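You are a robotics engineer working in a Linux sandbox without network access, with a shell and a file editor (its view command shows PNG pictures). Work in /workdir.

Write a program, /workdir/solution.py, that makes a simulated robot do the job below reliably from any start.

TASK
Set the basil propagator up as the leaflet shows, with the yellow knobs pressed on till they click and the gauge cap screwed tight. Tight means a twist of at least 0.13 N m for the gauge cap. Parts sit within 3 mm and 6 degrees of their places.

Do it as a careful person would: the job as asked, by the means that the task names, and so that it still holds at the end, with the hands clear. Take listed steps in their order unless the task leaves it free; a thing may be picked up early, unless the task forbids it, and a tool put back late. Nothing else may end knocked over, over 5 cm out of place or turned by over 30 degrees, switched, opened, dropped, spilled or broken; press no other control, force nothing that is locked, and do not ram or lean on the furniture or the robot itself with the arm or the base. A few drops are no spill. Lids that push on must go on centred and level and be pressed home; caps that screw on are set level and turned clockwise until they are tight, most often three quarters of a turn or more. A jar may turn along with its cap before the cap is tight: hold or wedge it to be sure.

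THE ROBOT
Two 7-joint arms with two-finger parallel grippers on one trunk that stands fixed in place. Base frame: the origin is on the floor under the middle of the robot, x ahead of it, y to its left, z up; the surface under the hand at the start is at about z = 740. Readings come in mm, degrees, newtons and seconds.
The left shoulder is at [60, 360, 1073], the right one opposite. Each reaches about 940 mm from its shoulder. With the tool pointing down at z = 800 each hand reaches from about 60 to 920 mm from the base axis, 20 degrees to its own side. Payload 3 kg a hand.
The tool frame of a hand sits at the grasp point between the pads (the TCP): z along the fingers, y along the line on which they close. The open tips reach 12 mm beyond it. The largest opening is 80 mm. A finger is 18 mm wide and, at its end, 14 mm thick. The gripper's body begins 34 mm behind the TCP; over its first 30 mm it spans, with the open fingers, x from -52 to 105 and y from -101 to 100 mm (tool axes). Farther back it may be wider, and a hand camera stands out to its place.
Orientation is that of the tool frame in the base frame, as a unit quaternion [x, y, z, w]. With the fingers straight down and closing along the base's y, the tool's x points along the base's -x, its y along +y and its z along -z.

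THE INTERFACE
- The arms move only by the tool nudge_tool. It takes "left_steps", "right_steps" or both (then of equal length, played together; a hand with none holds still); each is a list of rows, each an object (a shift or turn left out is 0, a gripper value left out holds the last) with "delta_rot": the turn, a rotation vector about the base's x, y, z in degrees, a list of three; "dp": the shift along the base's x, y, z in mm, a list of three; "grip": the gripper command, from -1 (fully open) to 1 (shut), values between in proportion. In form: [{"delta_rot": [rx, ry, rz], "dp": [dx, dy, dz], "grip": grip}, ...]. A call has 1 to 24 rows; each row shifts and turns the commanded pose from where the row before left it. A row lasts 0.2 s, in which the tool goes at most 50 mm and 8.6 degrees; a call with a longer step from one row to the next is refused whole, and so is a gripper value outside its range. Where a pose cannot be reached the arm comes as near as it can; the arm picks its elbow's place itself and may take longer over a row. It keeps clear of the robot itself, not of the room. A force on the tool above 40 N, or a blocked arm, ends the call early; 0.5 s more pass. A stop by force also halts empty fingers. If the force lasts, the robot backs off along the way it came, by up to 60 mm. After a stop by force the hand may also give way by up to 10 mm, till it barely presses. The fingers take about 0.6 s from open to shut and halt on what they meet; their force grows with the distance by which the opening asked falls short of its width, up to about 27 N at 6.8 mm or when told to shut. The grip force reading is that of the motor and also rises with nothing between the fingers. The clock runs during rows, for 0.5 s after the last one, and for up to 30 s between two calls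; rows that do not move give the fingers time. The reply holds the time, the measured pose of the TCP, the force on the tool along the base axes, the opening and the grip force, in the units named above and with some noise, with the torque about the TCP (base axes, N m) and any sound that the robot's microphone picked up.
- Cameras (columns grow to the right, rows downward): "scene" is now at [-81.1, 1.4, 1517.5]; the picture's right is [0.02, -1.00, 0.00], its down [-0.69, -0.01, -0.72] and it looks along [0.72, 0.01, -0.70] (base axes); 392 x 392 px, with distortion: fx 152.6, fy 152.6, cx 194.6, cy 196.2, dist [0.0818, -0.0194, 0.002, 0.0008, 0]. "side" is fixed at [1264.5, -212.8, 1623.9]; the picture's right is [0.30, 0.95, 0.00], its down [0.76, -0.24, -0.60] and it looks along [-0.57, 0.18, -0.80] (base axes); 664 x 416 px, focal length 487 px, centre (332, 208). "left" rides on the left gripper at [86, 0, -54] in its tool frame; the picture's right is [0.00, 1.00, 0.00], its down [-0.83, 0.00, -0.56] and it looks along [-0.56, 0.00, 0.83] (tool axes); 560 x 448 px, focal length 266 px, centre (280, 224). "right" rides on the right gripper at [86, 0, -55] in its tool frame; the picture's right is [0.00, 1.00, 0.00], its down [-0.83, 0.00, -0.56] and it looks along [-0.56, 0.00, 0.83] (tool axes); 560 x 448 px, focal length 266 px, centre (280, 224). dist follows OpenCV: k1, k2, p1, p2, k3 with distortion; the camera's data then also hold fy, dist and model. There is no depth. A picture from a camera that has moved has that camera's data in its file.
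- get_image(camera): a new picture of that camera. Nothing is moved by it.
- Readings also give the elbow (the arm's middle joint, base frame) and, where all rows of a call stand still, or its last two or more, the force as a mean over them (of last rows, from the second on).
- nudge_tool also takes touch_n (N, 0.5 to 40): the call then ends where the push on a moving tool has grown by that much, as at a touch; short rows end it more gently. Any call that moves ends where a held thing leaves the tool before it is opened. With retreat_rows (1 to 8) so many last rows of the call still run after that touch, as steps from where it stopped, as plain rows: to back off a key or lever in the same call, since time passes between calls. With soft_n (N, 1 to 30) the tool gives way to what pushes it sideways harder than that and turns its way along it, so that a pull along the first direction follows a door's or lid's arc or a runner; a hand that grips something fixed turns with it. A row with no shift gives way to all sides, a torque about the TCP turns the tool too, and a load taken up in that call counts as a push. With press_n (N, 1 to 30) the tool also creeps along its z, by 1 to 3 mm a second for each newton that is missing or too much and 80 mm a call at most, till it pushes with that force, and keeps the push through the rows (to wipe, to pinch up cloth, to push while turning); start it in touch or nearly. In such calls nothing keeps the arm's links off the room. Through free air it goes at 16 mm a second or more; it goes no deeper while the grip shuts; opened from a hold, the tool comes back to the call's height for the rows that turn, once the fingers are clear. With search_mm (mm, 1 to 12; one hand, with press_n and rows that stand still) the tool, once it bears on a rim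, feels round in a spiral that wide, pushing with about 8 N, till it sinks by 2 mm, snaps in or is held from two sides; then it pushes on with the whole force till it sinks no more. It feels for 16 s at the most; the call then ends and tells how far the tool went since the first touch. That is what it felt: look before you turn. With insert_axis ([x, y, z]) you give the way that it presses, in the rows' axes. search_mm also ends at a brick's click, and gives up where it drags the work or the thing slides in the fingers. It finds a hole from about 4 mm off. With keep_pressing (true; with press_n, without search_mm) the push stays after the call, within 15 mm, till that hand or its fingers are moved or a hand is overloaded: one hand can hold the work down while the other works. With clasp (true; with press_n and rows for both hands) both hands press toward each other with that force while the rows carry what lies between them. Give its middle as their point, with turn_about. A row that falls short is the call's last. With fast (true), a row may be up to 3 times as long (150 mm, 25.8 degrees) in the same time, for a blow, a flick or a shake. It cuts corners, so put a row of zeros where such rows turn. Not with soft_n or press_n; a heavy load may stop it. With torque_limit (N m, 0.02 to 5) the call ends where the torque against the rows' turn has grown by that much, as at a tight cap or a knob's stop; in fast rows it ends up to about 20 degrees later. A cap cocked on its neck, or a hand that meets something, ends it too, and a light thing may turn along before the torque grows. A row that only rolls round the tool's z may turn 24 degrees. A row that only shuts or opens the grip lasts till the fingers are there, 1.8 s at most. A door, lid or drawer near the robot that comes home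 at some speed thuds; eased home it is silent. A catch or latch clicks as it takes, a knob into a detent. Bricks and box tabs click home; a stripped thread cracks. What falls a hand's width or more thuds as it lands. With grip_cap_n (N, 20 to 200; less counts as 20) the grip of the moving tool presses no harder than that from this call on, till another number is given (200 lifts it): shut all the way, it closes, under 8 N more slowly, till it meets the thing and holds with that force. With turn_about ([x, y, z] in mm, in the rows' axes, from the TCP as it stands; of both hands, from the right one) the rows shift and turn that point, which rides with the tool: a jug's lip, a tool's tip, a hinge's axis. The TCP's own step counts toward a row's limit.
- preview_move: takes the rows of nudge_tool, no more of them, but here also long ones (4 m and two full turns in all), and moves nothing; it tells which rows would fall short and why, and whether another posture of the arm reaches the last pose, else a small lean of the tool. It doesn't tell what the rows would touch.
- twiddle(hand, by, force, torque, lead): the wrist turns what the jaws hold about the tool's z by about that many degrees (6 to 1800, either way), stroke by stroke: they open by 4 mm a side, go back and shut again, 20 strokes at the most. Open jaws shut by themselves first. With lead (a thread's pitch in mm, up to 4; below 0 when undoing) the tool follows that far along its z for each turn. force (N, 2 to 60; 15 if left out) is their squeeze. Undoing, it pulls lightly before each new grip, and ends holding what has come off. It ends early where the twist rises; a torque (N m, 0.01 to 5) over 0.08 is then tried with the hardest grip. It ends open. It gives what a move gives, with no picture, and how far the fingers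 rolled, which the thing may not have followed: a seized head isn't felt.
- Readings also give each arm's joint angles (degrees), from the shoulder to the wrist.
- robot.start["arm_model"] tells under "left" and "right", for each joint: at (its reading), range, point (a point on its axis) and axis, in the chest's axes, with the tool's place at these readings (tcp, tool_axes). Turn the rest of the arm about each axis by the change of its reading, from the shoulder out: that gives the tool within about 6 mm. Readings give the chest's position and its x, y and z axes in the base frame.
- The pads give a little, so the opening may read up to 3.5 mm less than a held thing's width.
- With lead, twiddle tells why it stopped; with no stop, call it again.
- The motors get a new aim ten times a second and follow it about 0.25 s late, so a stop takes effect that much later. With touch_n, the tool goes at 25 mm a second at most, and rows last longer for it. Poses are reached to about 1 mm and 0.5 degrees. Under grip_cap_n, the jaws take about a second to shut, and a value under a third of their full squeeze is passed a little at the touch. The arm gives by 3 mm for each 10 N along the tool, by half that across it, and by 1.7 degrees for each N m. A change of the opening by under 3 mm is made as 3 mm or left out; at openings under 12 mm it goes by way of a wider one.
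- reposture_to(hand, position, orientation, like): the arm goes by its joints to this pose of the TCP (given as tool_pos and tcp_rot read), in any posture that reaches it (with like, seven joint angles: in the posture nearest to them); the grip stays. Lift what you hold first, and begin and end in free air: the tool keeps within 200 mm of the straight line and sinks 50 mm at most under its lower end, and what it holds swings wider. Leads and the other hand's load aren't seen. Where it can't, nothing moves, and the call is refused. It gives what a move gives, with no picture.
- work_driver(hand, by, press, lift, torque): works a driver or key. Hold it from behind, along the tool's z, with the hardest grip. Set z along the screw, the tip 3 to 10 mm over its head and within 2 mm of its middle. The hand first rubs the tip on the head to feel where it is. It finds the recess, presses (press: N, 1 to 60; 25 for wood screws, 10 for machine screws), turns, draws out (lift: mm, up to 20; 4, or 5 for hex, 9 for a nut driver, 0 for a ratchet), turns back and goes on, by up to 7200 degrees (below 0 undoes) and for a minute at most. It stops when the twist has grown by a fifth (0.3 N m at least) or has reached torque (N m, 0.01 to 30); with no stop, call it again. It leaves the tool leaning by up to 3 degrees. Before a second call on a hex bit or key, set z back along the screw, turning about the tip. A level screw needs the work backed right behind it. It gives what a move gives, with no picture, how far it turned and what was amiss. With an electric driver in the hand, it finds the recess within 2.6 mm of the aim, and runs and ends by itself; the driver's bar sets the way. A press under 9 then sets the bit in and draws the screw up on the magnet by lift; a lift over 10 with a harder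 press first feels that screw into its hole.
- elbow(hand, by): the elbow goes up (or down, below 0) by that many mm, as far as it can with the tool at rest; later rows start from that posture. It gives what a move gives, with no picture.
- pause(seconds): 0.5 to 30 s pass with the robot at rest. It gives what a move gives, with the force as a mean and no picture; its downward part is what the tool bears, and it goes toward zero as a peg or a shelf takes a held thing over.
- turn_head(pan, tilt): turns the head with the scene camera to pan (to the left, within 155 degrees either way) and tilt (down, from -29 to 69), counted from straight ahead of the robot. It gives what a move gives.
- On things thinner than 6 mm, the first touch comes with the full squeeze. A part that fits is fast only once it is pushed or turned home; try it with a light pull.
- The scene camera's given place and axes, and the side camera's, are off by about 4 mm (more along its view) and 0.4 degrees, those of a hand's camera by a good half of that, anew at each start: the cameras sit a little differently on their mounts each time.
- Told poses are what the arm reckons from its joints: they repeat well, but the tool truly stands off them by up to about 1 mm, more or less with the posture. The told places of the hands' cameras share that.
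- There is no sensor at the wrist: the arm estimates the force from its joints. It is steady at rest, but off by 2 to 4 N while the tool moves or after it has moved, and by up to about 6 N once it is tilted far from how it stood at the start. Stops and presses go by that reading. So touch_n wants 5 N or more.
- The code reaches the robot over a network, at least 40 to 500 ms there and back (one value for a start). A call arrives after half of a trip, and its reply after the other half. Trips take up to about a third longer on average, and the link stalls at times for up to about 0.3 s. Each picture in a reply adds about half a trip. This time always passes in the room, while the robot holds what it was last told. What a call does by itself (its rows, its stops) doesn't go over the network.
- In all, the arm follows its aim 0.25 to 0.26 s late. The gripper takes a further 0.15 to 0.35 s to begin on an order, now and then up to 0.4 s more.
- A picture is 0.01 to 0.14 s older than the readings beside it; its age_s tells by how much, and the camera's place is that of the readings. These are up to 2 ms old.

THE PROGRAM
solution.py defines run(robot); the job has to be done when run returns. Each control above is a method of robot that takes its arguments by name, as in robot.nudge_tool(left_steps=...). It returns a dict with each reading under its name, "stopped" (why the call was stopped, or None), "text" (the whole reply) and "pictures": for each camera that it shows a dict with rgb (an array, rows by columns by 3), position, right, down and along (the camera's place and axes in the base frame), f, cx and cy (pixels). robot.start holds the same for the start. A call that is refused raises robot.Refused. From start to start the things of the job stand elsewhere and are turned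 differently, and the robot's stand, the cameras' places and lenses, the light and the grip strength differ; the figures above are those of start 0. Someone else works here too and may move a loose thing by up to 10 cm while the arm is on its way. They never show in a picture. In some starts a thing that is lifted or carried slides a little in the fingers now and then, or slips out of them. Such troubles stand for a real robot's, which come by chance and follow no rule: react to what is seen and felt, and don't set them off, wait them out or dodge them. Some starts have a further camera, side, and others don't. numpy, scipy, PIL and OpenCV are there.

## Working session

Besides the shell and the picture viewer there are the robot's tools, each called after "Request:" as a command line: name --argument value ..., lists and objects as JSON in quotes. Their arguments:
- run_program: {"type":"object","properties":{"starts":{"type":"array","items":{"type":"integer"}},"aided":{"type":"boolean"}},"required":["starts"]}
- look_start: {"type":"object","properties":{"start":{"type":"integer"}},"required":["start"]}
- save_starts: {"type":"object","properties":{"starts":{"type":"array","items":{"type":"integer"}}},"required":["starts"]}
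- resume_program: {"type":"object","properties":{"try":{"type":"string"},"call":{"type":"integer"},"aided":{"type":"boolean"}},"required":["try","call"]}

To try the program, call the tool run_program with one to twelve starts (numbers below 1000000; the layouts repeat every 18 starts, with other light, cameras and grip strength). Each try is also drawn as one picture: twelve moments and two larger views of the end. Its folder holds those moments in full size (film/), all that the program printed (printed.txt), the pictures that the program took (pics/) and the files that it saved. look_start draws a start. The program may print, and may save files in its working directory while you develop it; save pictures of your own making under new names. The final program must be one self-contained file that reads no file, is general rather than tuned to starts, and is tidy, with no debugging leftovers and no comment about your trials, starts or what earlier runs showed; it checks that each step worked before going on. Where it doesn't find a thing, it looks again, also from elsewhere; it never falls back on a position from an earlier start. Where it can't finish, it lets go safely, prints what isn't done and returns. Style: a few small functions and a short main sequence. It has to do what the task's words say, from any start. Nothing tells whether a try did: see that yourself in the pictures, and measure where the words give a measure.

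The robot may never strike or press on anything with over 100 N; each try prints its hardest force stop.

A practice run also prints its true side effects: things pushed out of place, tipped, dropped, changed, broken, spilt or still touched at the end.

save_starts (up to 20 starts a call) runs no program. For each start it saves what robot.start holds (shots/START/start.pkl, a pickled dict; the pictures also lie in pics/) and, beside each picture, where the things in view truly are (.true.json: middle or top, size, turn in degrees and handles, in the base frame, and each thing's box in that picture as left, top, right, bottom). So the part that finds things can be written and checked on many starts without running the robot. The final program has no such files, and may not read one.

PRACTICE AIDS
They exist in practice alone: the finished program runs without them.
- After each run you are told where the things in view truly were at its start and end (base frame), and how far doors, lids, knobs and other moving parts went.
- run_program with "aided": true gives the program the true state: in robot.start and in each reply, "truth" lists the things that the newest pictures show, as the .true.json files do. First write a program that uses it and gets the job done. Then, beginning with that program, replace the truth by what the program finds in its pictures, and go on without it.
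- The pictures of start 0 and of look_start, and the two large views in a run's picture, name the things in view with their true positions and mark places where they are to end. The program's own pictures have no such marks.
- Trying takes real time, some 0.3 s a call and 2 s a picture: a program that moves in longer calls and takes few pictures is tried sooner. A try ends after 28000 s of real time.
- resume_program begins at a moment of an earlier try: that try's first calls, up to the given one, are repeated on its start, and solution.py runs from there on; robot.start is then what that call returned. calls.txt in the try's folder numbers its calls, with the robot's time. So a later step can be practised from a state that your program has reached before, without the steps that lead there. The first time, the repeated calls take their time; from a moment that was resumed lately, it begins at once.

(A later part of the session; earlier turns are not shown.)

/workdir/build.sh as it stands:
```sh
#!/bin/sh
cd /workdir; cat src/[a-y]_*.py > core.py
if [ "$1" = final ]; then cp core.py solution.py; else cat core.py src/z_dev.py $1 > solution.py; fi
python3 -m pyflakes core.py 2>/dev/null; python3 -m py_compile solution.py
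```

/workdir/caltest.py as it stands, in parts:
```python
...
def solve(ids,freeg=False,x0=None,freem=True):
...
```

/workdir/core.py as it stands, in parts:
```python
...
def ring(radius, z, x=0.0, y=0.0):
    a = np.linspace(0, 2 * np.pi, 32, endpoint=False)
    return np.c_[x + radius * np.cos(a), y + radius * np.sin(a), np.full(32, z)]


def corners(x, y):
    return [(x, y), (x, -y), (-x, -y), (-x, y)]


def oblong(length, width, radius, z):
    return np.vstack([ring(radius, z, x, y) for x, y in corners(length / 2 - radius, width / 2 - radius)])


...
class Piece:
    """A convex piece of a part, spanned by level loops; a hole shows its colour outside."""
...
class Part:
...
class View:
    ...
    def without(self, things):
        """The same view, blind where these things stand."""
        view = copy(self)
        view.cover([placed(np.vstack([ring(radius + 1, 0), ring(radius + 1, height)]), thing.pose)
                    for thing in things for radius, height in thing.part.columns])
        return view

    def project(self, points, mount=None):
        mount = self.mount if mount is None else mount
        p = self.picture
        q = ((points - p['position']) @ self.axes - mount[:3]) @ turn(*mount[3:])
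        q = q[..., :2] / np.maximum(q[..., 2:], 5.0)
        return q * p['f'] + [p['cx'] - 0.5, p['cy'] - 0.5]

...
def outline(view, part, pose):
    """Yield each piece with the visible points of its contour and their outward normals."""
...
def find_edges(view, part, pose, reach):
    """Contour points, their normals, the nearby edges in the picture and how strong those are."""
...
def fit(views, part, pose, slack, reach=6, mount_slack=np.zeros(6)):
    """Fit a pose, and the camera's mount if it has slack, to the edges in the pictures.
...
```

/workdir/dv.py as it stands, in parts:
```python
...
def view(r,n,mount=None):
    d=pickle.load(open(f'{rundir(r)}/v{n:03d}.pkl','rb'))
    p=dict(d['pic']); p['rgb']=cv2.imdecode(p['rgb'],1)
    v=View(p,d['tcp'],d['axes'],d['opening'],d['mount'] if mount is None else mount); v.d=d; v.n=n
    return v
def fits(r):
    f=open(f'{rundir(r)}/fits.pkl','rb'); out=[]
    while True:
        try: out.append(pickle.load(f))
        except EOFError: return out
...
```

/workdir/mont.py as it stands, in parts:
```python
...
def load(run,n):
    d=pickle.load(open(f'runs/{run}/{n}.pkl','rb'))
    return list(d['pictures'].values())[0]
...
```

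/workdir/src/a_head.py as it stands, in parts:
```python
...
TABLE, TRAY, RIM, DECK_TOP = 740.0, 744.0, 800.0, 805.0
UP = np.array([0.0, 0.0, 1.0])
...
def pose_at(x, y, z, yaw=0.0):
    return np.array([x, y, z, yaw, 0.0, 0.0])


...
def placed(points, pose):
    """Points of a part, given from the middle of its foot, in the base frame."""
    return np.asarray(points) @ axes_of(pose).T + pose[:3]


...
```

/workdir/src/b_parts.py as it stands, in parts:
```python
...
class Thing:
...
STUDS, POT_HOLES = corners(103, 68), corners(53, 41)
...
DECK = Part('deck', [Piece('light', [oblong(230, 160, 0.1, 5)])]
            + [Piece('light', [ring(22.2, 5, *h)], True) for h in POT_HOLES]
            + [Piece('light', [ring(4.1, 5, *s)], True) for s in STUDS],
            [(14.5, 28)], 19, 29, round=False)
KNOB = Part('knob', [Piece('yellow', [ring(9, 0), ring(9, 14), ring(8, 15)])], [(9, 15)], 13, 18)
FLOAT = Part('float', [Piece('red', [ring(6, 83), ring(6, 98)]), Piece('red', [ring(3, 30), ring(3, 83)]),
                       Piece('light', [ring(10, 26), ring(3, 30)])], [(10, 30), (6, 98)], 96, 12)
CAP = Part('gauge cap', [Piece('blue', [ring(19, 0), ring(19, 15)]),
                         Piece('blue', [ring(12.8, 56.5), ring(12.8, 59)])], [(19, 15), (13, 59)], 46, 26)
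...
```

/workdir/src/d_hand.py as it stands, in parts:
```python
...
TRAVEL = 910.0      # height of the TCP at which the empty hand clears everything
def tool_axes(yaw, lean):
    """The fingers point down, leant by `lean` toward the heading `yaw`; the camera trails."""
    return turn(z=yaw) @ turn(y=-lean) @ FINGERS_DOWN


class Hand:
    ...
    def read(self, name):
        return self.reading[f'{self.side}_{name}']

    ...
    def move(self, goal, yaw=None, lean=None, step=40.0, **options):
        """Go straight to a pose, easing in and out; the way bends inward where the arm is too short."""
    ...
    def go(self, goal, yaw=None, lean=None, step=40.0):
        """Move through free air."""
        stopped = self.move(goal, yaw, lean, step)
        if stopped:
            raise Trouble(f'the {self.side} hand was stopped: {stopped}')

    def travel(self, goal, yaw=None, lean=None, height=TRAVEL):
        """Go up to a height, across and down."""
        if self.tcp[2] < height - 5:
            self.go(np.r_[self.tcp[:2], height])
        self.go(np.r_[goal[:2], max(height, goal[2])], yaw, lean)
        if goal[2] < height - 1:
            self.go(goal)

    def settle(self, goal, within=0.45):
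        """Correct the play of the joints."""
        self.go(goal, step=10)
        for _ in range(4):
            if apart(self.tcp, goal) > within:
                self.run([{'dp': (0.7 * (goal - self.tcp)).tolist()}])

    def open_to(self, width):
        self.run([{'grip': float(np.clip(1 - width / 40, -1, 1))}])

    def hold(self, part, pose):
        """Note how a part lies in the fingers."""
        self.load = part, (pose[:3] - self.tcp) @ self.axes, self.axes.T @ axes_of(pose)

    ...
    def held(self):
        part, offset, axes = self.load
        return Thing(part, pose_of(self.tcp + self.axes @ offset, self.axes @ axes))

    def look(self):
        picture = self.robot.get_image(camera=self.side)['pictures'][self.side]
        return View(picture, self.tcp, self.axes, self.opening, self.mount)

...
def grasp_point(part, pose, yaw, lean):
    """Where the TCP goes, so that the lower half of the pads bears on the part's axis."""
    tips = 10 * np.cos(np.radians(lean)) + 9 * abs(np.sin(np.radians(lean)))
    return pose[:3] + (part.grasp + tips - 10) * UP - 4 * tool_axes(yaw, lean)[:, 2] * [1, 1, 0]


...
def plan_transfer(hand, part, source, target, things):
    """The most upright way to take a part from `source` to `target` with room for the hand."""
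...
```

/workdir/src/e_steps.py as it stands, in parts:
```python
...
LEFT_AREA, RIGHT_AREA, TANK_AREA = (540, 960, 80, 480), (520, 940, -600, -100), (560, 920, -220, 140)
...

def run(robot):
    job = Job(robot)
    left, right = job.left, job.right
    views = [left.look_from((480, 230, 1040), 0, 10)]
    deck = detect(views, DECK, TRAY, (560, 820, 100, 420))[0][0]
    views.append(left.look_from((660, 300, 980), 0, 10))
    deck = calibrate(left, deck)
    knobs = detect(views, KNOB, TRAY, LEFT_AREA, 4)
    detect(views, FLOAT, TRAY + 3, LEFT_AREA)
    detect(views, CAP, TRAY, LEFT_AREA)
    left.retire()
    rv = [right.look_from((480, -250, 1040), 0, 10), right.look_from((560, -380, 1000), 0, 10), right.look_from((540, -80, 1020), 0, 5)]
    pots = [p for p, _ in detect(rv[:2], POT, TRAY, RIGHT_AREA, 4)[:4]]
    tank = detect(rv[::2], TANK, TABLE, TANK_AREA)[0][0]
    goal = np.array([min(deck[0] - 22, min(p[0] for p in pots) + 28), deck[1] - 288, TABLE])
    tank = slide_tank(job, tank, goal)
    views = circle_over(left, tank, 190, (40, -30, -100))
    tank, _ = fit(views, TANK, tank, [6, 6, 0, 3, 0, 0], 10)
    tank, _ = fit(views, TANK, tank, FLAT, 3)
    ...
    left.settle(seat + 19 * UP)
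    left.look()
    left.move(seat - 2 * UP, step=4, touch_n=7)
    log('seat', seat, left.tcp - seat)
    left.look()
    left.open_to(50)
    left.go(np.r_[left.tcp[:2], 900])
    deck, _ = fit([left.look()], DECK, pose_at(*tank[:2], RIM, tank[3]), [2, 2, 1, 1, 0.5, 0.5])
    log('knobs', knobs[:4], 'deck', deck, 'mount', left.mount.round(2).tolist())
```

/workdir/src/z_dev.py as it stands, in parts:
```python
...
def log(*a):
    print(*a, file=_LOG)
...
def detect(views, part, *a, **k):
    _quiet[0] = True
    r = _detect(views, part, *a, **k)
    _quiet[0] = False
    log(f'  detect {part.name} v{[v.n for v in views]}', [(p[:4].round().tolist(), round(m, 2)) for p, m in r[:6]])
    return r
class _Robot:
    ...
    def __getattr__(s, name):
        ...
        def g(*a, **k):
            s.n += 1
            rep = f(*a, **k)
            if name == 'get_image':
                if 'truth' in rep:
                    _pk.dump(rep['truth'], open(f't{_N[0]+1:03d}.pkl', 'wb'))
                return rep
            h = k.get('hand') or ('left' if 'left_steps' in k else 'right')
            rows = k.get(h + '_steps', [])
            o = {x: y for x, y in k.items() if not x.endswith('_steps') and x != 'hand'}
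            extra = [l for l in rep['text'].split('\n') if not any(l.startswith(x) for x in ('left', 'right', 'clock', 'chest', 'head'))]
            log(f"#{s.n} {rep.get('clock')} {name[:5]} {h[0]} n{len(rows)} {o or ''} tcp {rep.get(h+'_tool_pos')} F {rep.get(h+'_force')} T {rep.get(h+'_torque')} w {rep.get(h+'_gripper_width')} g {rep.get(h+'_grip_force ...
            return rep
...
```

```bash
cd /workdir && cut -c1-260 runs/008_start0/log.txt; grep -v '^#' runs/008_start9/log.txt | cut -c1-200 | tail -32
```

```text
#1 1.7 nudge l n5  tcp [573.8, 230.3, 1002.2] F [2.2, 0.3, 1.2] T [0.11, 0.57, 0.02] w 80.0 g 0.1 el [128.0, 343.2, 1391.7] 
  look 1 left tcp [ 573.8  230.3 1002.2] yaw 0 lean 10 w 80.0
  detect deck v[1] [([675.0, 290.0, 744.0, 90.0], 0.83), ([710.0, 254.0, 744.0, -0.0], 0.3), ([635.0, 254.0, 744.0, -0.0], 0.27), ([675.0, 355.0, 744.0, 90.0], 0.27), ([675.0, 322.0, 744.0, 90.0], 0.21)]
#3 5.0 nudge l n9  tcp [754.0, 300.3, 940.7] F [-1.1, 1.4, 2.1] T [-0.17, 0.06, 0.04] w 80.0 g 0.2 el [283.9, 332.1, 1309.1] 
  look 2 left tcp [754.  300.3 940.7] yaw 0 lean 10 w 80.0
#5 8.9 nudge l n13  tcp [675.4, 290.7, 869.9] F [0.2, 2.1, 1.0] T [0.01, 0.07, 0.1] w 80.0 g 0.0 el [274.0, 305.0, 1313.0] 
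  look 3 left tcp [675.4 290.7 869.9] yaw 60 lean 0 w 80.0
#7 13.2 nudge l n15  tcp [675.1, 290.7, 868.7] F [1.5, 0.0, 1.6] T [0.2, 0.19, 0.04] w 80.0 g 0.1 el [278.0, 333.8, 1315.1] 
  look 4 left tcp [675.1 290.7 868.7] yaw -10 lean 0 w 80.0
#9 17.5 nudge l n15  tcp [675.6, 290.4, 868.7] F [1.4, -0.2, 1.5] T [0.13, 0.25, -0.1] w 80.0 g 0.0 el [280.9, 362.0, 1313.2] 
  look 5 left tcp [675.6 290.4 868.7] yaw -80 lean 0 w 80.0
  fit deck v[3, 4, 5] -> [671.  291.5 744.6  89.8  -0.   -0.1] d [-4.3  1.2  0.6 -0.1 -0.  -0.1] m 1.00 [0.27, -1.38, -1.04, 0.38, 0.1, 0.12]
  fit deck v[3, 4, 5] -> [671.  291.5 745.   89.7  -0.1  -0.1] d [-0.   0.   0.4 -0.  -0.  -0. ] m 1.00 [0.35, -1.17, -1.37, 0.38, 0.07, 0.16]
  detect knob v[1, 2] [([793.0, 261.0, 744.0, 0.0], 1.0), ([793.0, 201.0, 744.0, 0.0], 1.0), ([849.0, 286.0, 744.0, 0.0], 1.0), ([815.0, 418.0, 744.0, 0.0], 1.0), ([862.0, 240.0, 744.0, 0.0], 0.26), ([941.0, 360.0, 744.0, 0.0], 0.21)]
  detect float v[1, 2] [([850.0, 340.0, 747.0, 0.0], 0.92), ([868.0, 345.0, 747.0, 0.0], 0.45), ([835.0, 286.0, 747.0, 0.0], 0.1), ([803.0, 409.0, 747.0, 0.0], 0.09), ([779.0, 205.0, 747.0, 0.0], 0.08)]
  detect gauge cap v[1, 2] [([851.0, 241.0, 744.0, 0.0], 0.83), ([778.0, 237.0, 744.0, 0.0], 0.16), ([764.0, 202.0, 744.0, 0.0], 0.13), ([910.0, 376.0, 744.0, 0.0], 0.1), ([909.0, 332.0, 744.0, 0.0], 0.09)]
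#11 19.8 nudge l n2  tcp [675.3, 290.0, 909.5] F [-0.6, -1.1, 0.1] T [0.31, 0.15, -0.06] w 80.0 g 0.1 el [263.0, 361.0, 1328.9] 
#12 24.2 nudge l n18  tcp [470.5, 420.4, 980.3] F [0.9, -0.7, 1.6] T [0.11, 0.21, 0.09] w 80.0 g 0.0 el [57.1, 353.9, 1400.0] 
#13 26.8 nudge r n5  tcp [574.4, -250.3, 1001.6] F [1.3, -0.6, -0.1] T [0.44, -0.19, -0.11] w 80.0 g 0.0 el [126.0, -342.9, 1393.1] 
  look 6 right tcp [ 574.4 -250.3 1001.6] yaw 0 lean 10 w 80.0
#15 30.3 nudge r n7  tcp [653.7, -379.1, 961.7] F [0.2, 0.1, -0.2] T [0.16, 0.06, 0.12] w 80.0 g 0.1 el [203.1, -366.0, 1367.0] 
  look 7 right tcp [ 653.7 -379.1  961.7] yaw 0 lean 10 w 80.0
#17 34.2 nudge r n13  tcp [630.3, -79.7, 973.6] F [-1.0, 0.1, 0.1] T [0.28, -0.27, 0.0] w 80.0 g 0.1 el [226.8, -292.9, 1346.0] 
  look 8 right tcp [630.3 -79.7 973.6] yaw 0 lean 5 w 80.0
  detect pot v[6, 7] [([712.0, -221.0, 744.0, 0.0], 0.71), ([789.0, -220.0, 744.0, 0.0], 0.7), ([634.0, -223.0, 744.0, 0.0], 0.69), ([866.0, -219.0, 744.0, 0.0], 0.65), ([798.0, -302.0, 744.0, 0.0], 0.29), ([874.0, -299.0, 744.0, 0.0], 0.24)]
  detect tank v[6, 8] [([698.0, -27.0, 740.0, 5.0], 0.93), ([660.0, 4.0, 740.0, 95.0], 0.43), ([729.0, 11.0, 740.0, 95.0], 0.38), ([752.0, -22.0, 740.0, 5.0], 0.34), ([695.0, 1.0, 740.0, 5.0], 0.34)]
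#19 36.9 nudge r n1  tcp [630.4, -79.9, 973.8] F [-0.9, 0.0, 0.1] T [0.3, -0.26, 0.0] w 36.8 g 0.0 el [226.8, -292.9, 1346.0] 
#20 38.7 nudge r n5  tcp [704.2, -104.2, 909.6] F [-0.3, 0.6, 2.6] T [0.23, -0.13, -0.13] w 36.8 g 0.2 el [299.9, -287.0, 1282.0] 
#21 40.2 nudge r n3  tcp [705.1, -104.6, 848.7] F [0.5, 1.6, 0.0] T [-0.12, -0.05, 0.05] w 36.8 g 0.1 el [318.1, -282.1, 1257.0] 
  look 9 right tcp [ 705.1 -104.6  848.7] yaw 5 lean 0 w 36.8
  fit tank v[9] -> [697.2 -27.5 740.    5.1   0.    0. ] d [-0.4 -0.3  0.  -0.   0.   0. ] m 0.68 
#23 44.2 nudge r n7 {'touch_n': 10} tcp [704.2, -105.1, 787.8] F [0.4, -1.2, -0.2] T [0.35, -0.05, 0.13] w 36.8 g 0.1 el [335.9, -274.2, 1225.1] 
#24 45.8 nudge r n1  tcp [704.3, -105.3, 788.0] F [0.1, -1.7, -0.3] T [0.39, -0.31, 0.07] w 2.9 g 27.4 el [336.0, -274.9, 1224.9] 
#25 52.2 nudge r n24  tcp [732.4, -20.7, 787.9] F [0.2, -1.4, -0.9] T [0.36, -0.25, 0.0] w 2.9 g 26.9 el [358.0, -260.0, 1161.2] 
#26 54.0 nudge r n5  tcp [725.8, 3.7, 788.7] F [0.6, -0.8, -1.0] T [0.31, -0.31, 0.05] w 2.9 g 26.7 el [358.0, -252.1, 1153.1] 
#27 55.6 nudge r n1  tcp [726.3, 3.9, 789.0] F [0.4, -1.7, 0.3] T [0.3, -0.03, 0.01] w 30.1 g 0.1 el [358.0, -252.0, 1152.0] 
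#28 57.4 nudge r n5  tcp [726.0, 3.7, 909.9] F [0.3, -0.5, 0.8] T [0.28, -0.09, 0.02] w 30.1 g 0.0 el [339.0, -260.9, 1209.9] 
#29 62.2 nudge r n20  tcp [469.9, -419.6, 979.9] F [-1.6, 0.1, -0.3] T [0.14, -0.45, 0.15] w 30.1 g 0.1 el [58.2, -343.9, 1399.0] 
#30 66.8 nudge l n19  tcp [647.9, 3.0, 929.6] F [-1.0, -0.6, 1.5] T [0.3, 0.0, 0.18] w 80.0 g 0.0 el [285.1, 266.1, 1291.1] 
  look 10 left tcp [647.9   3.  929.6] yaw 40 lean 0 w 80.0
#32 71.2 nudge l n15  tcp [648.8, 3.7, 929.6] F [0.7, 0.9, 2.7] T [0.16, 0.12, 0.01] w 80.0 g 0.0 el [298.0, 287.9, 1285.0] 
  look 11 left tcp [648.8   3.7 929.6] yaw -30 lean 0 w 80.0
#34 75.6 nudge l n15  tcp [649.0, 3.3, 929.8] F [2.0, 0.4, 1.3] T [0.12, 0.43, 0.02] w 80.0 g 0.0 el [312.8, 312.0, 1274.2] 
  look 12 left tcp [649.    3.3 929.8] yaw -100 lean 0 w 80.0
  fit tank v[10, 11, 12] -> [648.5   5.6 740.   89.7   0.    0. ] d [-0.5  2.1  0.  -0.3  0.   0. ] m 0.77 
  fit tank v[10, 11, 12] -> [648.5   5.6 740.   89.7   0.    0. ] d [-0.  0.  0.  0.  0.  0.] m 0.77 
#36 77.7 nudge l n1  tcp [649.0, 3.3, 929.8] F [1.0, 0.5, 1.2] T [0.11, 0.29, 0.01] w 49.9 g 0.1 el [312.8, 312.0, 1274.2] 
#37 82.9 nudge l n22  tcp [671.2, 291.6, 910.6] F [1.2, -0.1, 1.1] T [0.07, 0.24, 0.07] w 49.9 g 0.1 el [262.1, 379.1, 1329.0] 
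#38 84.5 nudge l n4  tcp [671.2, 291.4, 833.9] F [1.6, -0.2, 2.2] T [0.07, 0.4, -0.03] w 49.9 g 0.0 el [296.8, 380.1, 1297.3] 
  look 13 left tcp [671.2 291.4 833.9] yaw 0 lean 0 w 49.9
  fit deck v[13] -> [670.9 291.2 745.   89.7  -0.1  -0.1] d [-0.1 -0.3  0.   0.   0.   0. ] m 0.99 
#40 87.5 nudge l n8  tcp [670.7, 291.7, 789.2] F [1.4, -0.2, 1.1] T [0.22, 0.13, 0.03] w 49.9 g 0.0 el [316.1, 385.0, 1274.1] 
#41 88.6 nudge l n1  tcp [670.8, 291.7, 789.5] F [1.4, -0.2, 1.0] T [0.22, 0.11, 0.01] w 49.9 g 0.1 el [316.1, 385.0, 1274.1] 
#42 89.7 nudge l n1  tcp [670.7, 290.6, 788.4] F [0.8, 0.3, 0.9] T [0.13, 0.1, -0.08] w 49.9 g 0.0 el [317.0, 385.0, 1273.0] 
#43 90.8 nudge l n1  tcp [670.8, 291.8, 789.7] F [1.9, -0.3, 1.5] T [0.18, 0.22, -0.12] w 49.9 g 0.0 el [316.1, 385.1, 1274.0] 
#44 91.7 nudge l n1  tcp [671.4, 291.1, 788.7] F [1.5, 0.9, 0.9] T [0.09, 0.35, -0.12] w 49.9 g 0.1 el [317.1, 385.0, 1273.2] 
#45 93.7 nudge l n4 {'touch_n': 10} tcp [670.9, 290.7, 764.4] F [1.0, -0.2, 2.7] T [0.14, 0.13, 0.0] w 49.9 g 0.1 el [328.0, 384.0, 1258.1] 
  look 14 left tcp [670.9 290.7 764.4] yaw 0 lean 0 w 49.9
  fit deck v[14] -> [670.5 291.4 745.   89.7  -0.1  -0.1] d [-0.4  0.2  0.   0.   0.   0. ] m 0.56 
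#47 96.1 nudge l n1  tcp [671.1, 290.7, 764.7] F [0.5, -0.1, 5.0] T [0.22, 0.07, 0.03] w 29.8 g 26.9 el [328.0, 384.0, 1258.1] 
  look 15 left tcp [671.1 290.7 764.7] yaw 0 lean 0 w 29.8
  fit deck v[15] -> [670.6 291.4 744.7  89.7  -0.1   0. ] d [-0.3  0.2 -0.2 -0.  -0.1  0.1] m 0.68 
#49 98.5 nudge l n5  tcp [670.3, 291.1, 879.1] F [-0.1, 0.3, -1.6] T [0.1, -0.02, -0.05] w 29.8 g 27.3 el [274.8, 379.9, 1317.9] 
  look 16 left tcp [670.3 291.1 879.1] yaw 0 lean 0 w 29.8
  fit deck v[16] -> [670.2 291.9 859.3  89.8   0.4  -0.2] d [ 0.3 -0.1  0.2 -0.1 -0.1  0.1] m 0.77 
#51 102.4 nudge l n12  tcp [648.9, 5.3, 880.6] F [0.9, 0.5, -1.1] T [0.23, 0.23, 0.25] w 29.8 g 26.5 el [307.1, 275.1, 1270.0] 
  look 17 left tcp [648.9   5.3 880.6] yaw 0 lean 0 w 29.8
  fit deck v[17] -> [648.2   5.8 860.3  89.8  -0.   -0.1] d [-0.2 -0.2 -0.4 -0.1 -0.   0.1] m 0.80 
#53 104.2 nudge l n2  tcp [648.7, 5.1, 844.6] F [0.7, 0.4, 1.4] T [0.1, 0.31, 0.06] w 29.8 g 26.5 el [317.0, 271.1, 1254.1] 
#54 105.2 nudge l n1  tcp [649.1, 5.5, 839.3] F [-1.2, 0.2, -1.2] T [0.09, 0.05, 0.03] w 29.8 g 27.4 el [318.9, 270.0, 1251.3] 
  look 18 left tcp [649.1   5.5 839.3] yaw -0 lean 0 w 29.8
#56 108.7 nudge l n9 {'touch_n': 7} tcp [649.6, 5.3, 820.7] F [0.5, -1.1, 3.3] T [0.35, 0.27, 0.14] w 30.1 g 26.8 el [324.0, 267.1, 1240.9] stopped in row 9 (left hand): the force on the tool changed by as much as was asked; the commanded pose now lies on the 
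seat [649.1   5.1 820.3] [0.5 0.2 0.4]
  look 19 left tcp [649.6   5.3 820.7] yaw -0 lean 0 w 30.1
#58 110.7 nudge l n1  tcp [649.6, 5.3, 820.7] F [0.5, -0.9, 2.9] T [0.27, 0.22, 0.13] w 49.9 g 0.0 el [324.0, 267.1, 1240.9] 
#59 112.3 nudge l n4  tcp [648.6, 5.5, 900.0] F [0.9, 0.6, 0.6] T [0.05, 0.23, 0.09] w 49.9 g 0.1 el [300.0, 274.9, 1278.1] 
  look 20 left tcp [648.6   5.5 900. ] yaw -0 lean 0 w 49.9
  fit deck v[20] -> [649.1   5.5 801.   89.7  -0.1  -0.1] d [ 0.6 -0.1  1.  -0.  -0.1 -0.1] m 0.92 
knobs [(array([793. , 261.2, 744. ,   0. ,   0. ,   0. ]), 1.0), (array([792.8, 201.3, 744. ,   0. ,   0. ,   0. ]), 1.0), (array([849.2, 285.9, 744. ,   0. ,   0. ,   0. ]), 1.0), (array([814.9, 418. , 744. ,   0. ,   0. ,   0. ]), 1.0)] deck [649.1   5.5 801
  fit deck v[3, 4, 5] -> [653.9 191.4 744.5  91.9   0.3  -0.1] d [-0.  -0.   0.4 -0.1  0.1 -0. ] m 0.96 [0.77, 0.84, -1.04, -0.29, 0.14, 0.2]
  detect knob v[1, 2] [([786.0, 275.0, 744.0, 0.0], 1.0), ([776.0, 167.0, 744.0, 0.0], 1.0), ([778.0, 108.0, 744.0, 0.0], 1.0), ([905.0, 259.0, 744.0, 0.0], 0.91), ([681.0, 464.0, 744.0, 0.0], 0.6), (
  detect float v[1, 2] [([830.0, 248.0, 747.0, 0.0], 0.96), ([706.0, 135.0, 747.0, 0.0], 0.13), ([723.0, 452.0, 747.0, 0.0], 0.11), ([763.0, 172.0, 747.0, 0.0], 0.1), ([773.0, 273.0, 747.0, 0.0], 0.1)
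  detect gauge cap v[1, 2] [([835.0, 149.0, 744.0, 0.0], 0.78), ([904.0, 231.0, 744.0, 0.0], 0.12), ([706.0, 450.0, 744.0, 0.0], 0.11), ([750.0, 174.0, 744.0, 0.0], 0.1), ([773.0, 136.0, 744.0, 0.0], 
  look 6 right tcp [ 574.1 -250.1 1002.2] yaw 0 lean 10 w 79.9
  look 7 right tcp [ 654.1 -380.   962.1] yaw 0 lean 10 w 79.9
  look 8 right tcp [630.1 -79.4 973.4] yaw 0 lean 5 w 79.9
  detect pot v[6, 7] [([705.0, -312.0, 744.0, 0.0], 0.7), ([784.0, -317.0, 744.0, 0.0], 0.65), ([863.0, -321.0, 744.0, 0.0], 0.64), ([626.0, -308.0, 744.0, 0.0], 0.62), ([863.0, -405.0, 744.0, 0.0], 0
  detect tank v[6, 8] [([761.0, -89.0, 740.0, 18.0], 0.55), ([739.0, -133.0, 740.0, 109.0], 0.43), ([808.0, -110.0, 740.0, 108.0], 0.34), ([752.0, -62.0, 740.0, 18.0], 0.23), ([824.0, -68.0, 740.0, 19
  look 9 right tcp [ 786.1 -163.1  848.5] yaw 18 lean 0 w 36.0
  fit tank v[9] -> [761.9 -90.5 740.   18.9   0.    0. ] d [ 0.6 -1.1  0.   0.6  0.   0. ] m 0.44 
  look 10 left tcp [631.1 -97.1 929.3] yaw 40 lean 0 w 79.9
  look 11 left tcp [632.4 -96.8 930.3] yaw -30 lean 0 w 79.9
  look 12 left tcp [632.3 -96.5 929.8] yaw -100 lean 0 w 79.9
  fit tank v[10, 11, 12] -> [632.6 -97.6 740.   89.9   0.    0. ] d [ 0.6 -1.   0.  -0.1  0.   0. ] m 0.96 
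  fit tank v[10, 11, 12] -> [632.6 -97.6 740.   89.9   0.    0. ] d [-0. -0.  0.  0.  0.  0.] m 0.96 
  look 13 left tcp [653.7 191.3 834.1] yaw 0 lean 0 w 50.0
  fit deck v[13] -> [654.1 192.7 744.5  92.    0.3  -0.1] d [0.1 1.4 0.  0.1 0.  0. ] m 0.95 
  look 14 left tcp [654.1 192.9 763.5] yaw 0 lean 0 w 50.0
  fit deck v[14] -> [653.8 191.  744.5  91.9   0.3  -0.1] d [-0.3 -1.8  0.  -0.1  0.   0. ] m 0.57 
  look 15 left tcp [654.1 193.  763.7] yaw 0 lean 0 w 29.9
  fit deck v[15] -> [653.8 192.3 744.3  91.9   0.2   0. ] d [-0.3 -0.4 -0.2 -0.1 -0.1  0.2] m 0.69 
  look 16 left tcp [653.6 193.2 879.4] yaw 0 lean 0 w 30.3
  fit deck v[16] -> [652.8 193.  860.   91.4   0.3   0.1] d [-0.5  0.5 -0.   0.1  0.   0.1] m 0.70 
  look 17 left tcp [632.4 -98.2 879.9] yaw -2 lean 0 w 30.3
  fit deck v[17] -> [631.7 -98.5 860.6  89.4   0.3  -0.2] d [-0.5  0.3  0.1  0.1 -0.1  0.1] m 0.72 
  look 18 left tcp [633.5 -97.5 838. ] yaw -2 lean 0 w 30.3
seat [633.4 -97.3 819.3] [ 0.  -0.2  0.3]
  look 19 left tcp [633.4 -97.5 819.6] yaw -2 lean 0 w 30.3
  look 20 left tcp [632.9 -97.4 897.4] yaw -2 lean 0 w 50.0
  fit deck v[20] -> [633.1 -97.4 800.1  89.5   0.3  -0.2] d [ 0.5  0.2  0.1 -0.4  0.3 -0.2] m 0.91 
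knobs [(array([786. , 274.7, 744. ,   0. ,   0. ,   0. ]), 1.0), (array([776.4, 167. , 744. ,   0. ,   0. ,   0. ]), 1.0), (array([778.3, 107.5, 744. ,   0. ,   0. ,   0. ]), 1.0), (array([905.3, 258.
```

```bash
cd /workdir && python3 dv.py 008_start9 3 1.15 8 10 13 14 17 20
```

```text
(no output)
```

View /workdir/v/m.png

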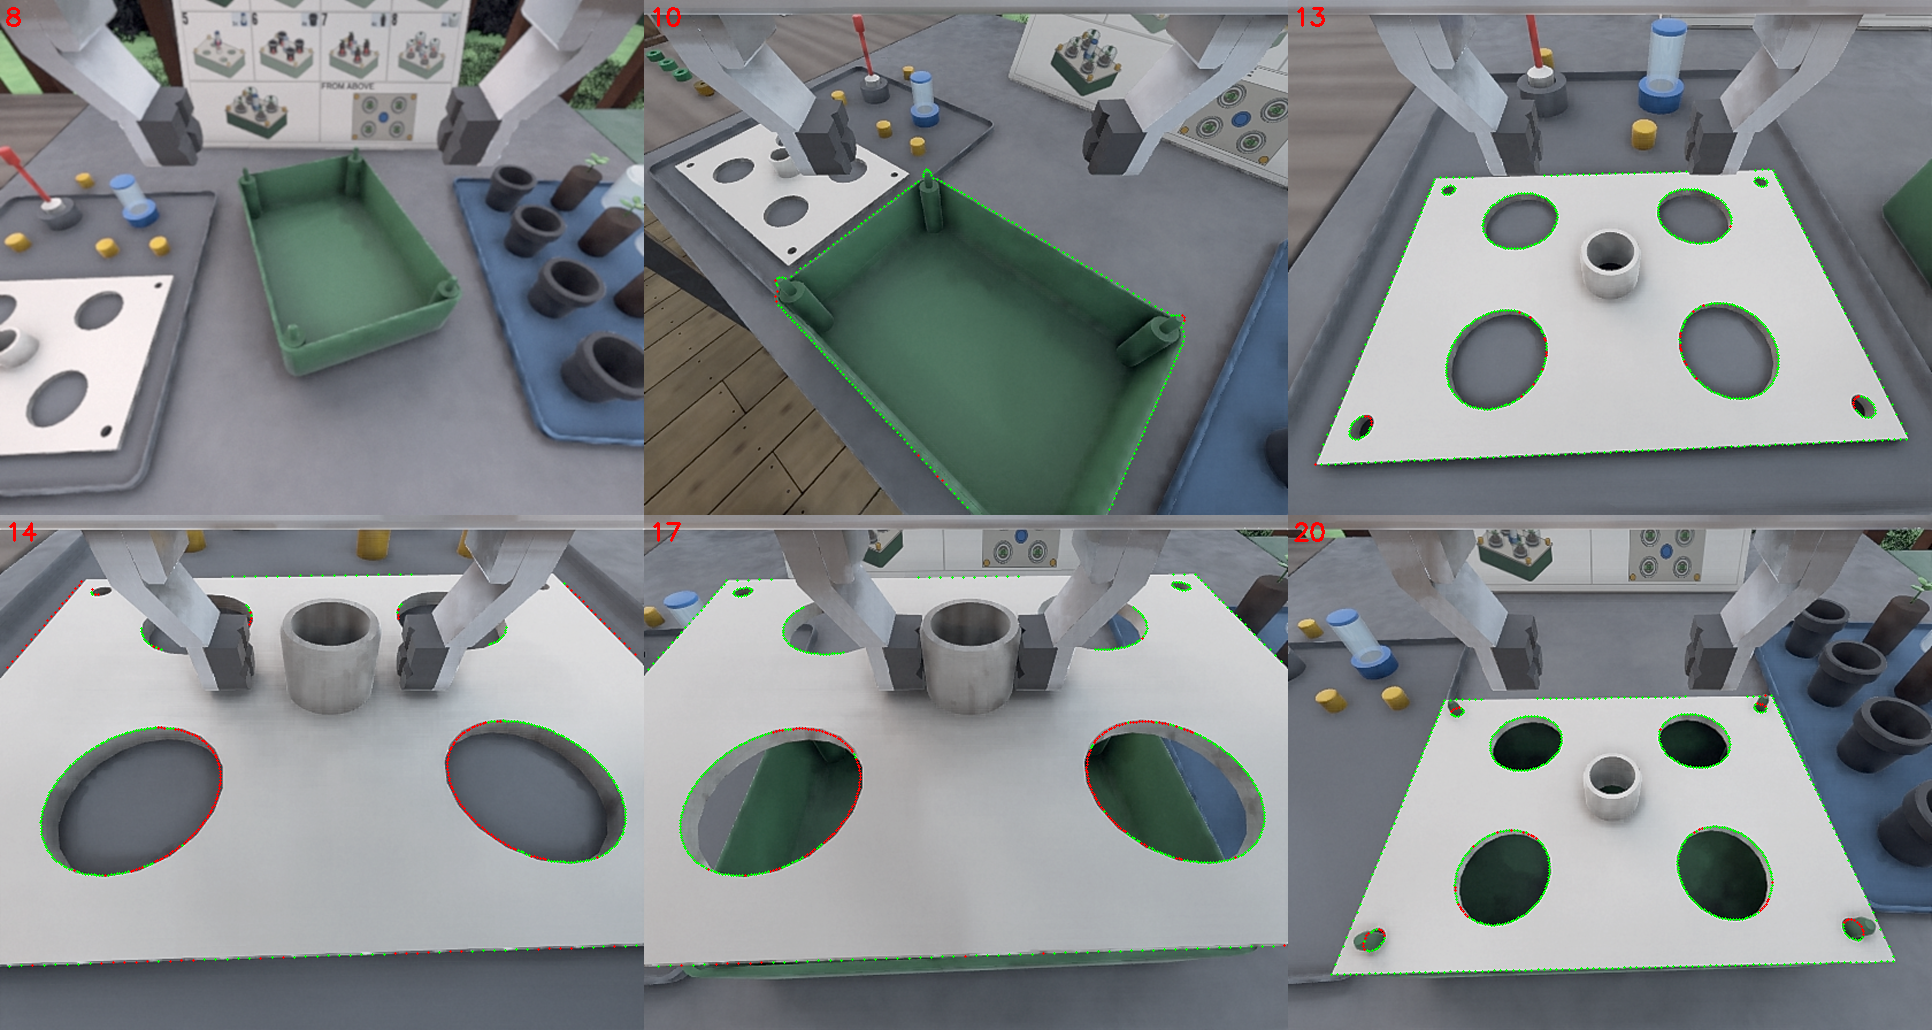

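```bash
cd /workdir && cat > shape.py <<'E'
from dv import *
def refine(make,p0,items,slack,pslack=1.0,iters=4,span=3,verbose=True):
    """items: list of (views,pose); make(p)->Part; numeric refit by alternating"""
    p=np.array(p0,float); poses=[q.copy() for _,q in items]; free=np.flatnonzero(slack); slack=np.array(slack,float)
    for it in range(iters):
        H=np.diag(1/np.broadcast_to(pslack,p.shape)**2); g=H@(p-np.array(p0)); ms=[]
        part=make(p)
        for i,(views,q0) in enumerate(items):
            poses[i],m=fit(views,part,poses[i] if it else q0,slack,span); ms.append(m)
            Js=[];Jp=[];R=[];W=[]
            for v in views:
                P,N,E,w=find_edges(v,part,poses[i],2.5)
                if len(P)==0: continue
                px=v.project(placed(P,poses[i])); r=((px-E)*N).sum(1)
                Js.append(np.array([((v.project(placed(P,poses[i]+.01*np.eye(6)[k]))-px)*N).sum(1)/.01 for k in free]).T)
                # shape derivative: move the points with the loops
                base=np.vstack([np.vstack(pc.loops) for pc in part.pieces])
                d=np.linalg.norm(P[:,None]-base[None],axis=2)
                cols=[]
                # barycentric on the segment through nearest vertex
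                own=[];off=0
                for (pc,pts,_),pc0 in zip(outline(v,part,poses[i]),part.pieces):
                    b=np.vstack(pc.loops); fl=v.project(placed(b,poses[i])).astype(np.float32)
                    h=cv2.convexHull(fl,returnPoints=False).ravel(); a0=b[h];a1=b[np.roll(h,-1)]
                    for q in pts:
                        t=np.clip(((q-a0)*(a1-a0)).sum(1)/np.maximum(((a1-a0)**2).sum(1),1e-9),0,1)
                        k=np.linalg.norm(a0+t[:,None]*(a1-a0)-q,axis=1).argmin(); own.append((off+h[k],off+np.roll(h,-1)[k],t[k]))
                    off+=len(b)
                own=np.array(own); i0=own[:,0].astype(int);i1=own[:,1].astype(int);t=own[:,2:3]
                for k in range(len(p)):
                    D=np.vstack([np.vstack(pc.loops) for pc in make(p+.01*np.eye(len(p))[k]).pieces])-base
                    cols.append(((v.project(placed(P+D[i0]*(1-t)+D[i1]*t,poses[i]))-px)*N).sum(1)/.01)
                Jp.append(np.array(cols).T);R.append(r);W.append(w/(1+(r/.8)**2))
            if not Js: continue
            Js,Jp,R,W=np.vstack(Js),np.vstack(Jp),np.concatenate(R),np.concatenate(W)
            A=(Js.T*W)@Js+np.diag(1/slack[free]**2);B=(Js.T*W)@Jp
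            H=H+(Jp.T*W)@Jp-B.T@np.linalg.solve(A,B); g=g+(Jp.T*W)@R-B.T@np.linalg.solve(A,(Js.T*W)@R)
        p-=np.linalg.solve(H,g)
        if verbose: print(p.round(2).tolist(),np.round(np.mean(ms),3))
    return p,poses,ms
if __name__=='__main__':
    def deck(p): return Part('deck',[Piece('light',[oblong(230,p[0],0.1,5)])]+[Piece('light',[ring(p[1],5,*h)],True) for h in corners(p[2],p[3])]+[Piece('light',[ring(p[4],5,*s)],True) for s in corners(p[5],p[6])],[],0,0)
    items=[]
    for r in ('008_start0','008_start9'):
        F=[f for f in fits(r) if f[1]=='deck']
        for n in (3,4,5,13,14,15,16,17):
            f=[f for f in F if n in f[0]][-1]; items.append(([view(r,n,f[5])],f[3]))
    p,poses,ms=refine(deck,[160,22.2,53,41,4.1,103,68],items,[3,3,3,3,3,3])
    for q,m,(v,_) in zip(poses,ms,items): print(v[0].n,q.round(2).tolist(),round(m,2),v[0].picture.get('age_s'))
E
python3 shape.py
```

```text
[160.3, 22.47, 52.93, 40.97, 4.19, 102.91, 67.99] 0.853
[160.33, 22.52, 52.9, 40.97, 4.21, 102.89, 67.97] 0.965
[160.33, 22.53, 52.89, 40.97, 4.21, 102.89, 67.97] 0.973
[160.32, 22.54, 52.89, 40.97, 4.21, 102.89, 67.97] 0.974
3 [671.23, 291.54, 744.66, 89.72, 0.01, -0.1] 1.0 0.047
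4 [671.05, 291.54, 744.93, 89.73, -0.08, 0.0] 1.0 0.051
5 [671.15, 291.34, 744.76, 89.75, -0.12, -0.1] 1.0 0.041
13 [671.06, 291.21, 744.85, 89.73, -0.09, -0.01] 1.0 0.039
14 [670.81, 291.36, 744.55, 89.72, -0.09, -0.04] 0.96 0.026
15 [670.88, 291.32, 744.6, 89.72, -0.1, -0.04] 0.97 0.053
16 [670.46, 291.9, 859.21, 89.77, 0.44, -0.17] 0.98 0.026
17 [648.57, 5.78, 860.18, 89.76, -0.04, -0.13] 0.88 0.037
3 [653.96, 191.18, 745.07, 92.0, 0.22, 0.1] 1.0 0.127
4 [654.19, 191.55, 744.17, 91.88, 0.26, -0.09] 1.0 0.116
5 [653.86, 191.08, 743.68, 91.89, 0.03, -0.33] 1.0 0.128
13 [654.29, 192.76, 744.06, 91.97, 0.29, -0.07] 1.0 0.111
14 [654.02, 191.0, 744.12, 91.86, 0.28, -0.03] 0.95 0.12
15 [654.07, 192.28, 744.18, 91.88, 0.28, -0.04] 0.95 0.119
16 [653.08, 193.0, 859.86, 91.38, 0.26, 0.02] 0.95 0.106
17 [631.89, -98.51, 860.48, 89.44, 0.28, -0.19] 0.97 0.115
```

```bash
cd /workdir && python3 - <<'E'
from dv import *
for r in ('008_start0','008_start9'):
    out=[]
    for n in range(1,21):
        v=view(r,n); d=v.d
        out.append(((v.picture['position']-d['tcp'])@d['axes']).round(1).tolist())
    print(out)
E
grep -B4 -A1 'look 13' runs/008_start9/log.txt | cut -c1-150; grep -B5 'look 14' runs/008_start9/log.txt | cut -c1-150
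```

```text
[[85.3, 0.5, -53.2], [85.0, 0.5, -53.6], [84.5, -0.3, -53.4], [84.9, 0.6, -53.4], [85.9, 0.8, -53.3], [85.2, 0.8, -53.8], [84.9, 0.8, -53.8], [85.1, 0.5, -54.1], [84.9, 0.7, -53.7], [84.5, 0.0, -53.4], [85.0, 1.1, -53.5], [86.6, 1.0, -53.3], [84.9, 0.7, -53.9], [85.0, 0.6, -53.3], [85.1, 0.6, -53.2], [84.5, 0.8, -53.4], [85.0, 0.6, -52.9], [85.0, 0.8, -53.4], [84.9, 0.5, -53.2], [84.7, 0.6, -53.1]]
[[85.0, -0.2, -53.9], [85.2, 0.0, -53.6], [85.9, -0.8, -54.3], [85.0, -0.2, -53.7], [85.3, 0.7, -53.5], [85.0, -0.3, -54.1], [85.0, -0.0, -53.8], [84.9, -0.4, -53.7], [85.1, -0.3, -53.9], [85.2, -0.5, -53.7], [84.8, 0.2, -54.0], [85.4, 0.7, -53.9], [84.7, 0.1, -53.6], [84.9, -0.4, -53.6], [84.8, -0.3, -53.6], [85.2, 0.1, -53.6], [85.2, 0.0, -53.8], [85.1, -0.1, -53.9], [84.8, 0.0, -53.7], [84.9, -0.1, -53.9]]
  fit tank v[10, 11, 12] -> [632.6 -97.6 740.   89.9   0.    0. ] d [-0. -0.  0.  0.  0.  0.] m 0.96 
#35 67.9 nudge l n1  tcp [632.3, -96.7, 929.9] F [-0.9, 0.7, 0.9] T [0.01, -0.12, -0.04] w 50.0 g 0.1 el [323.1, 254.0, 1236.0] 
#36 72.9 nudge l n22  tcp [653.8, 191.7, 910.6] F [0.7, 0.8, 0.0] T [0.1, 0.28, -0.11] w 50.0 g 0.0 el [263.1, 346.9, 1328.1] 
#37 74.3 nudge l n4  tcp [653.7, 191.3, 834.1] F [0.0, 1.5, 1.2] T [-0.25, 0.07, 0.07] w 50.0 g 0.1 el [299.9, 347.9, 1295.1] 
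  look 13 left tcp [653.7 191.3 834.1] yaw 0 lean 0 w 50.0
  fit deck v[13] -> [654.1 192.7 744.5  92.    0.3  -0.1] d [0.1 1.4 0.  0.1 0.  0. ] m 0.95 
#37 74.3 nudge l n4  tcp [653.7, 191.3, 834.1] F [0.0, 1.5, 1.2] T [-0.25, 0.07, 0.07] w 50.0 g 0.1 el [299.9, 347.9, 1295.1] 
  look 13 left tcp [653.7 191.3 834.1] yaw 0 lean 0 w 50.0
  fit deck v[13] -> [654.1 192.7 744.5  92.    0.3  -0.1] d [0.1 1.4 0.  0.1 0.  0. ] m 0.95 
#39 76.6 nudge l n8  tcp [654.3, 192.9, 789.0] F [0.8, 1.4, 1.7] T [-0.22, 0.26, 0.06] w 50.0 g 0.1 el [318.9, 345.2, 1270.7] 
#40 78.4 nudge l n5 {'touch_n': 10} tcp [654.1, 192.9, 763.5] F [-0.4, 1.2, 0.6] T [-0.1, -0.09, 0.01] w 50.0 g 0.1 el [330.1, 342.1, 1255.8] 
  look 14 left tcp [654.1 192.9 763.5] yaw 0 lean 0 w 50.0
```

```bash
cd /workdir && python3 - <<'E'
p='src/b_parts.py'; s=open(p).read()
s=s.replace("ring(22.2, 5, *h)","ring(22.5, 5, *h)").replace("ring(4.1, 5, *s)","ring(4.2, 5, *s)")
s=s.replace("KNOB = Part(","STUD = Part('stud', [Piece('green', [ring(3.2, 0), ring(3.2, 8), ring(2, 11)])], [(3.2, 11)], 0, 0)\nKNOB = Part(",1)
open(p,'w').write(s)
p='src/d_hand.py'; s=open(p).read()
s=s.replace('''    def look(self):
''','''    def look(self):
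        self.reading = self.robot.pause(seconds=0.6)
''')
s=s.replace("def settle(self, goal, within=0.45):","def settle(self, goal, within=0.55):")
open(p,'w').write(s)
p='src/z_dev.py'; s=open(p).read()
s=s.replace("            h = k.get('hand')","            if name == 'pause' and k.get('seconds') == 0.6: return rep\n            h = k.get('hand')")
s=s.replace('''{o or ''} tcp {rep.get(h+'_tool_pos')} F {rep.get(h+'_force')} T {rep.get(h+'_torque')} w {rep.get(h+'_gripper_width')} g {rep.get(h+'_grip_force')} el {rep.get(h+'_elbow')}"''','''{o or ''} {rep.get(h+'_tool_pos')} F {rep.get(h+'_force')} Tz {rep.get(h+'_torque')[2]} w {rep.get(h+'_gripper_width')}"''')
open(p,'w').write(s)
p='src/e_steps.py'; s=open(p).read()
s=s.replace('''    log('knobs', knobs[:4], 'deck', deck, 'mount', left.mount.round(2).tolist())
''','''    hand = left
    job.loose = [Thing(KNOB, p) for p, _ in knobs[:4]] + [Thing(FLOAT, fl), Thing(CAP, cap), Thing(HOLDER, fl - [0, 0, 3, 0, 0, 0])]
    for i, stud in enumerate(STUDS):
        target = pose_at(*placed([*stud, 65], tank))
        plans = [(plan_transfer(hand, KNOB, k.pose, target, [t for t in job.loose if t is not k] + [Thing(DECK, deck)]), k) for k in job.loose if k.part is KNOB]
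        plan, knob = max(plans, key=lambda p: min(p[0].gap, 8) - abs(p[0].lean) / 20)
        log('KNOB', i, plan, knob.pose)
        if plan.gap < 3:
            continue
        job.loose.remove(knob)
        pick(hand, knob, plan)
        carry(hand, target[:3] + 23 * UP, plan.place_yaw)
        view = hand.look()
        pose, _ = fit([view], KNOB, hand.held.pose, [0.5, 0.5, 2, 0, 2, 2], 4)
        target, _ = fit([view.without([hand.held])], STUD, target, [2, 2, 0, 0, 0, 0])
        seat = target[:3] - hand.axes @ hand.load[1]
        hand.settle(seat + 14 * UP)
        hand.move(seat - 1 * UP, step=3, touch_n=5)
        log('touch', hand.tcp - seat)
        hand.look()
        if i % 2:
            hand.run([{}] * 12, press_n=30, insert_axis=[0, 0, -1])
            log('press', hand.tcp - seat)
            hand.look()
        hand.open_to(28)
        hand.go(hand.tcp + 25 * UP)
        fit([hand.look()], KNOB, target, [1, 1, 4, 0, 2, 2], 8)
        hand.open_to(0)
        top = target[:3] + 15 * UP + 10 * UP
        hand.settle(top + 12 * UP)
        hand.move(top - 3 * UP, step=3, touch_n=5)
        log('touch', hand.tcp - top)
        for k in range(8):
            if hand.run([{'dp': [0, 0, -1.5]}] + [{}] * 2):
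                break
            log('push', hand.tcp - top, hand.read('mean force'))
            if hand.read('mean force')[2] > 33:
                break
        hand.go(hand.tcp + 30 * UP)
        hand.open_to(40)
        fit([hand.look()], KNOB, target, [1, 1, 4, 0, 2, 2], 8)
''')
s=s.replace("    detect(views, FLOAT, TRAY + 3, LEFT_AREA)\n    detect(views, CAP, TRAY, LEFT_AREA)\n","    fl = detect(views, FLOAT, TRAY + 3, LEFT_AREA)[0][0]\n    cap = detect(views, CAP, TRAY, LEFT_AREA)[0][0]\n")
s=s.replace('''def run(robot):''','''def pick(hand, thing, plan):
    part, yaw, lean = thing.part, plan.pick_yaw, plan.lean
    hand.open_to(part.width + 9)
    point = grasp_point(part, thing.pose, yaw, lean)
    hand.travel(np.r_[point[:2], max(TRAVEL, point[2] + 90)], yaw, lean)
    views = [hand.look()]
    pose, match = fit(views, part, thing.pose, [3, 3, 0, 0, 0, 0])
    hand.go(grasp_point(part, pose, yaw, lean) + 40 * UP)
    views.append(hand.look())
    pose, match = fit(views, part, pose, [3, 3, 3, 0, 0, 0])
    point = grasp_point(part, pose, yaw, lean)
    hand.settle(point + 20 * UP)
    hand.move(point, step=10, touch_n=7)
    hand.open_to(0)
    pose, match = fit([hand.look()], part, pose, [2, 2, 0, 0, 0, 0])
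    hand.hold(part, pose)
    log('held', hand.load[1], hand.opening)


def carry(hand, foot, yaw):
    point = foot - tool_axes(yaw, hand.lean) @ hand.load[1]
    hand.travel(point, yaw, height=point[2] - foot[2] + 865)


def run(robot):''')
open(p,'w').write(s)
p='src/b_parts.py'; s=open(p).read()
s=s.replace("CAP = Part(","HOLDER = Part('holder', [], [(20, 21)], 0, 0)\nCAP = Part(",1)
open(p,'w').write(s)
E
./build.sh
```

```text
(no output)
```

Request:
run_program --starts '[1]' --aided true

```text
start 1: the program ran to its end; ended at 318 s after 249 calls; force stops 0; side effects: none; picture: runs/009_start1/film.png
truly, at the start (base frame, mm): propagator tank middle [761.0, -56.0, 778.0], turned -10.0 degrees; planting deck middle [649.0, 241.0, 758.0], turned -88.0 degrees; level float middle [827.0, 297.0, 796.0], turned -88.0 degrees; seedling pot middle [630.0, -282.0, 766.0], turned -90.0 degrees; basil seedling middle [630.0, -364.0, 780.0], turned -180.0 degrees; clear dome middle [630.0, -449.0, 776.0], turned -90.0 degrees; seedling pot middle [708.0, -282.0, 766.0], turned -90.0 degrees; basil seedling middle [708.0, -364.0, 780.0], turned -145.0 degrees; clear dome middle [708.0, -449.0, 776.0], turned -90.0 degrees; seedling pot middle [786.0, -281.0, 766.0], turned -90.0 degrees; basil seedling middle [786.0, -363.0, 780.0], turned -110.0 degrees; clear dome middle [786.0, -448.0, 776.0], turned -90.0 degrees; seedling pot middle [864.0, -281.0, 766.0], turned -90.0 degrees; basil seedling middle [864.0, -363.0, 780.0], turned -75.0 degrees; clear dome middle [864.0, -448.0, 776.0], turned -90.0 degrees; locking knob middle [804.0, 356.0, 751.0], turned 156.0 degrees
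truly, at the end (base frame, mm): propagator tank middle [632.0, -41.0, 778.0], turned 90.0 degrees; planting deck middle [633.0, -40.0, 814.0], turned -90.0 degrees; level float middle [827.0, 294.0, 796.0], turned -88.0 degrees; seedling pot middle [630.0, -282.0, 766.0], turned -90.0 degrees; basil seedling middle [630.0, -364.0, 780.0], turned -180.0 degrees; clear dome middle [630.0, -449.0, 776.0], turned -90.0 degrees; seedling pot middle [708.0, -282.0, 766.0], turned -90.0 degrees; basil seedling middle [708.0, -364.0, 780.0], turned -145.0 degrees; clear dome middle [708.0, -449.0, 776.0], turned -90.0 degrees; seedling pot middle [786.0, -281.0, 766.0], turned -90.0 degrees; basil seedling middle [786.0, -363.0, 780.0], turned -110.0 degrees; clear dome middle [786.0, -448.0, 776.0], turned -90.0 degrees; seedling pot middle [864.0, -281.0, 766.0], turned -90.0 degrees; basil seedling middle [864.0, -363.0, 780.0], turned -75.0 degrees; clear dome middle [864.0, -448.0, 776.0], turned -90.0 degrees; locking knob middle [821.0, -201.0, 749.0], turned 31.0 degrees
```

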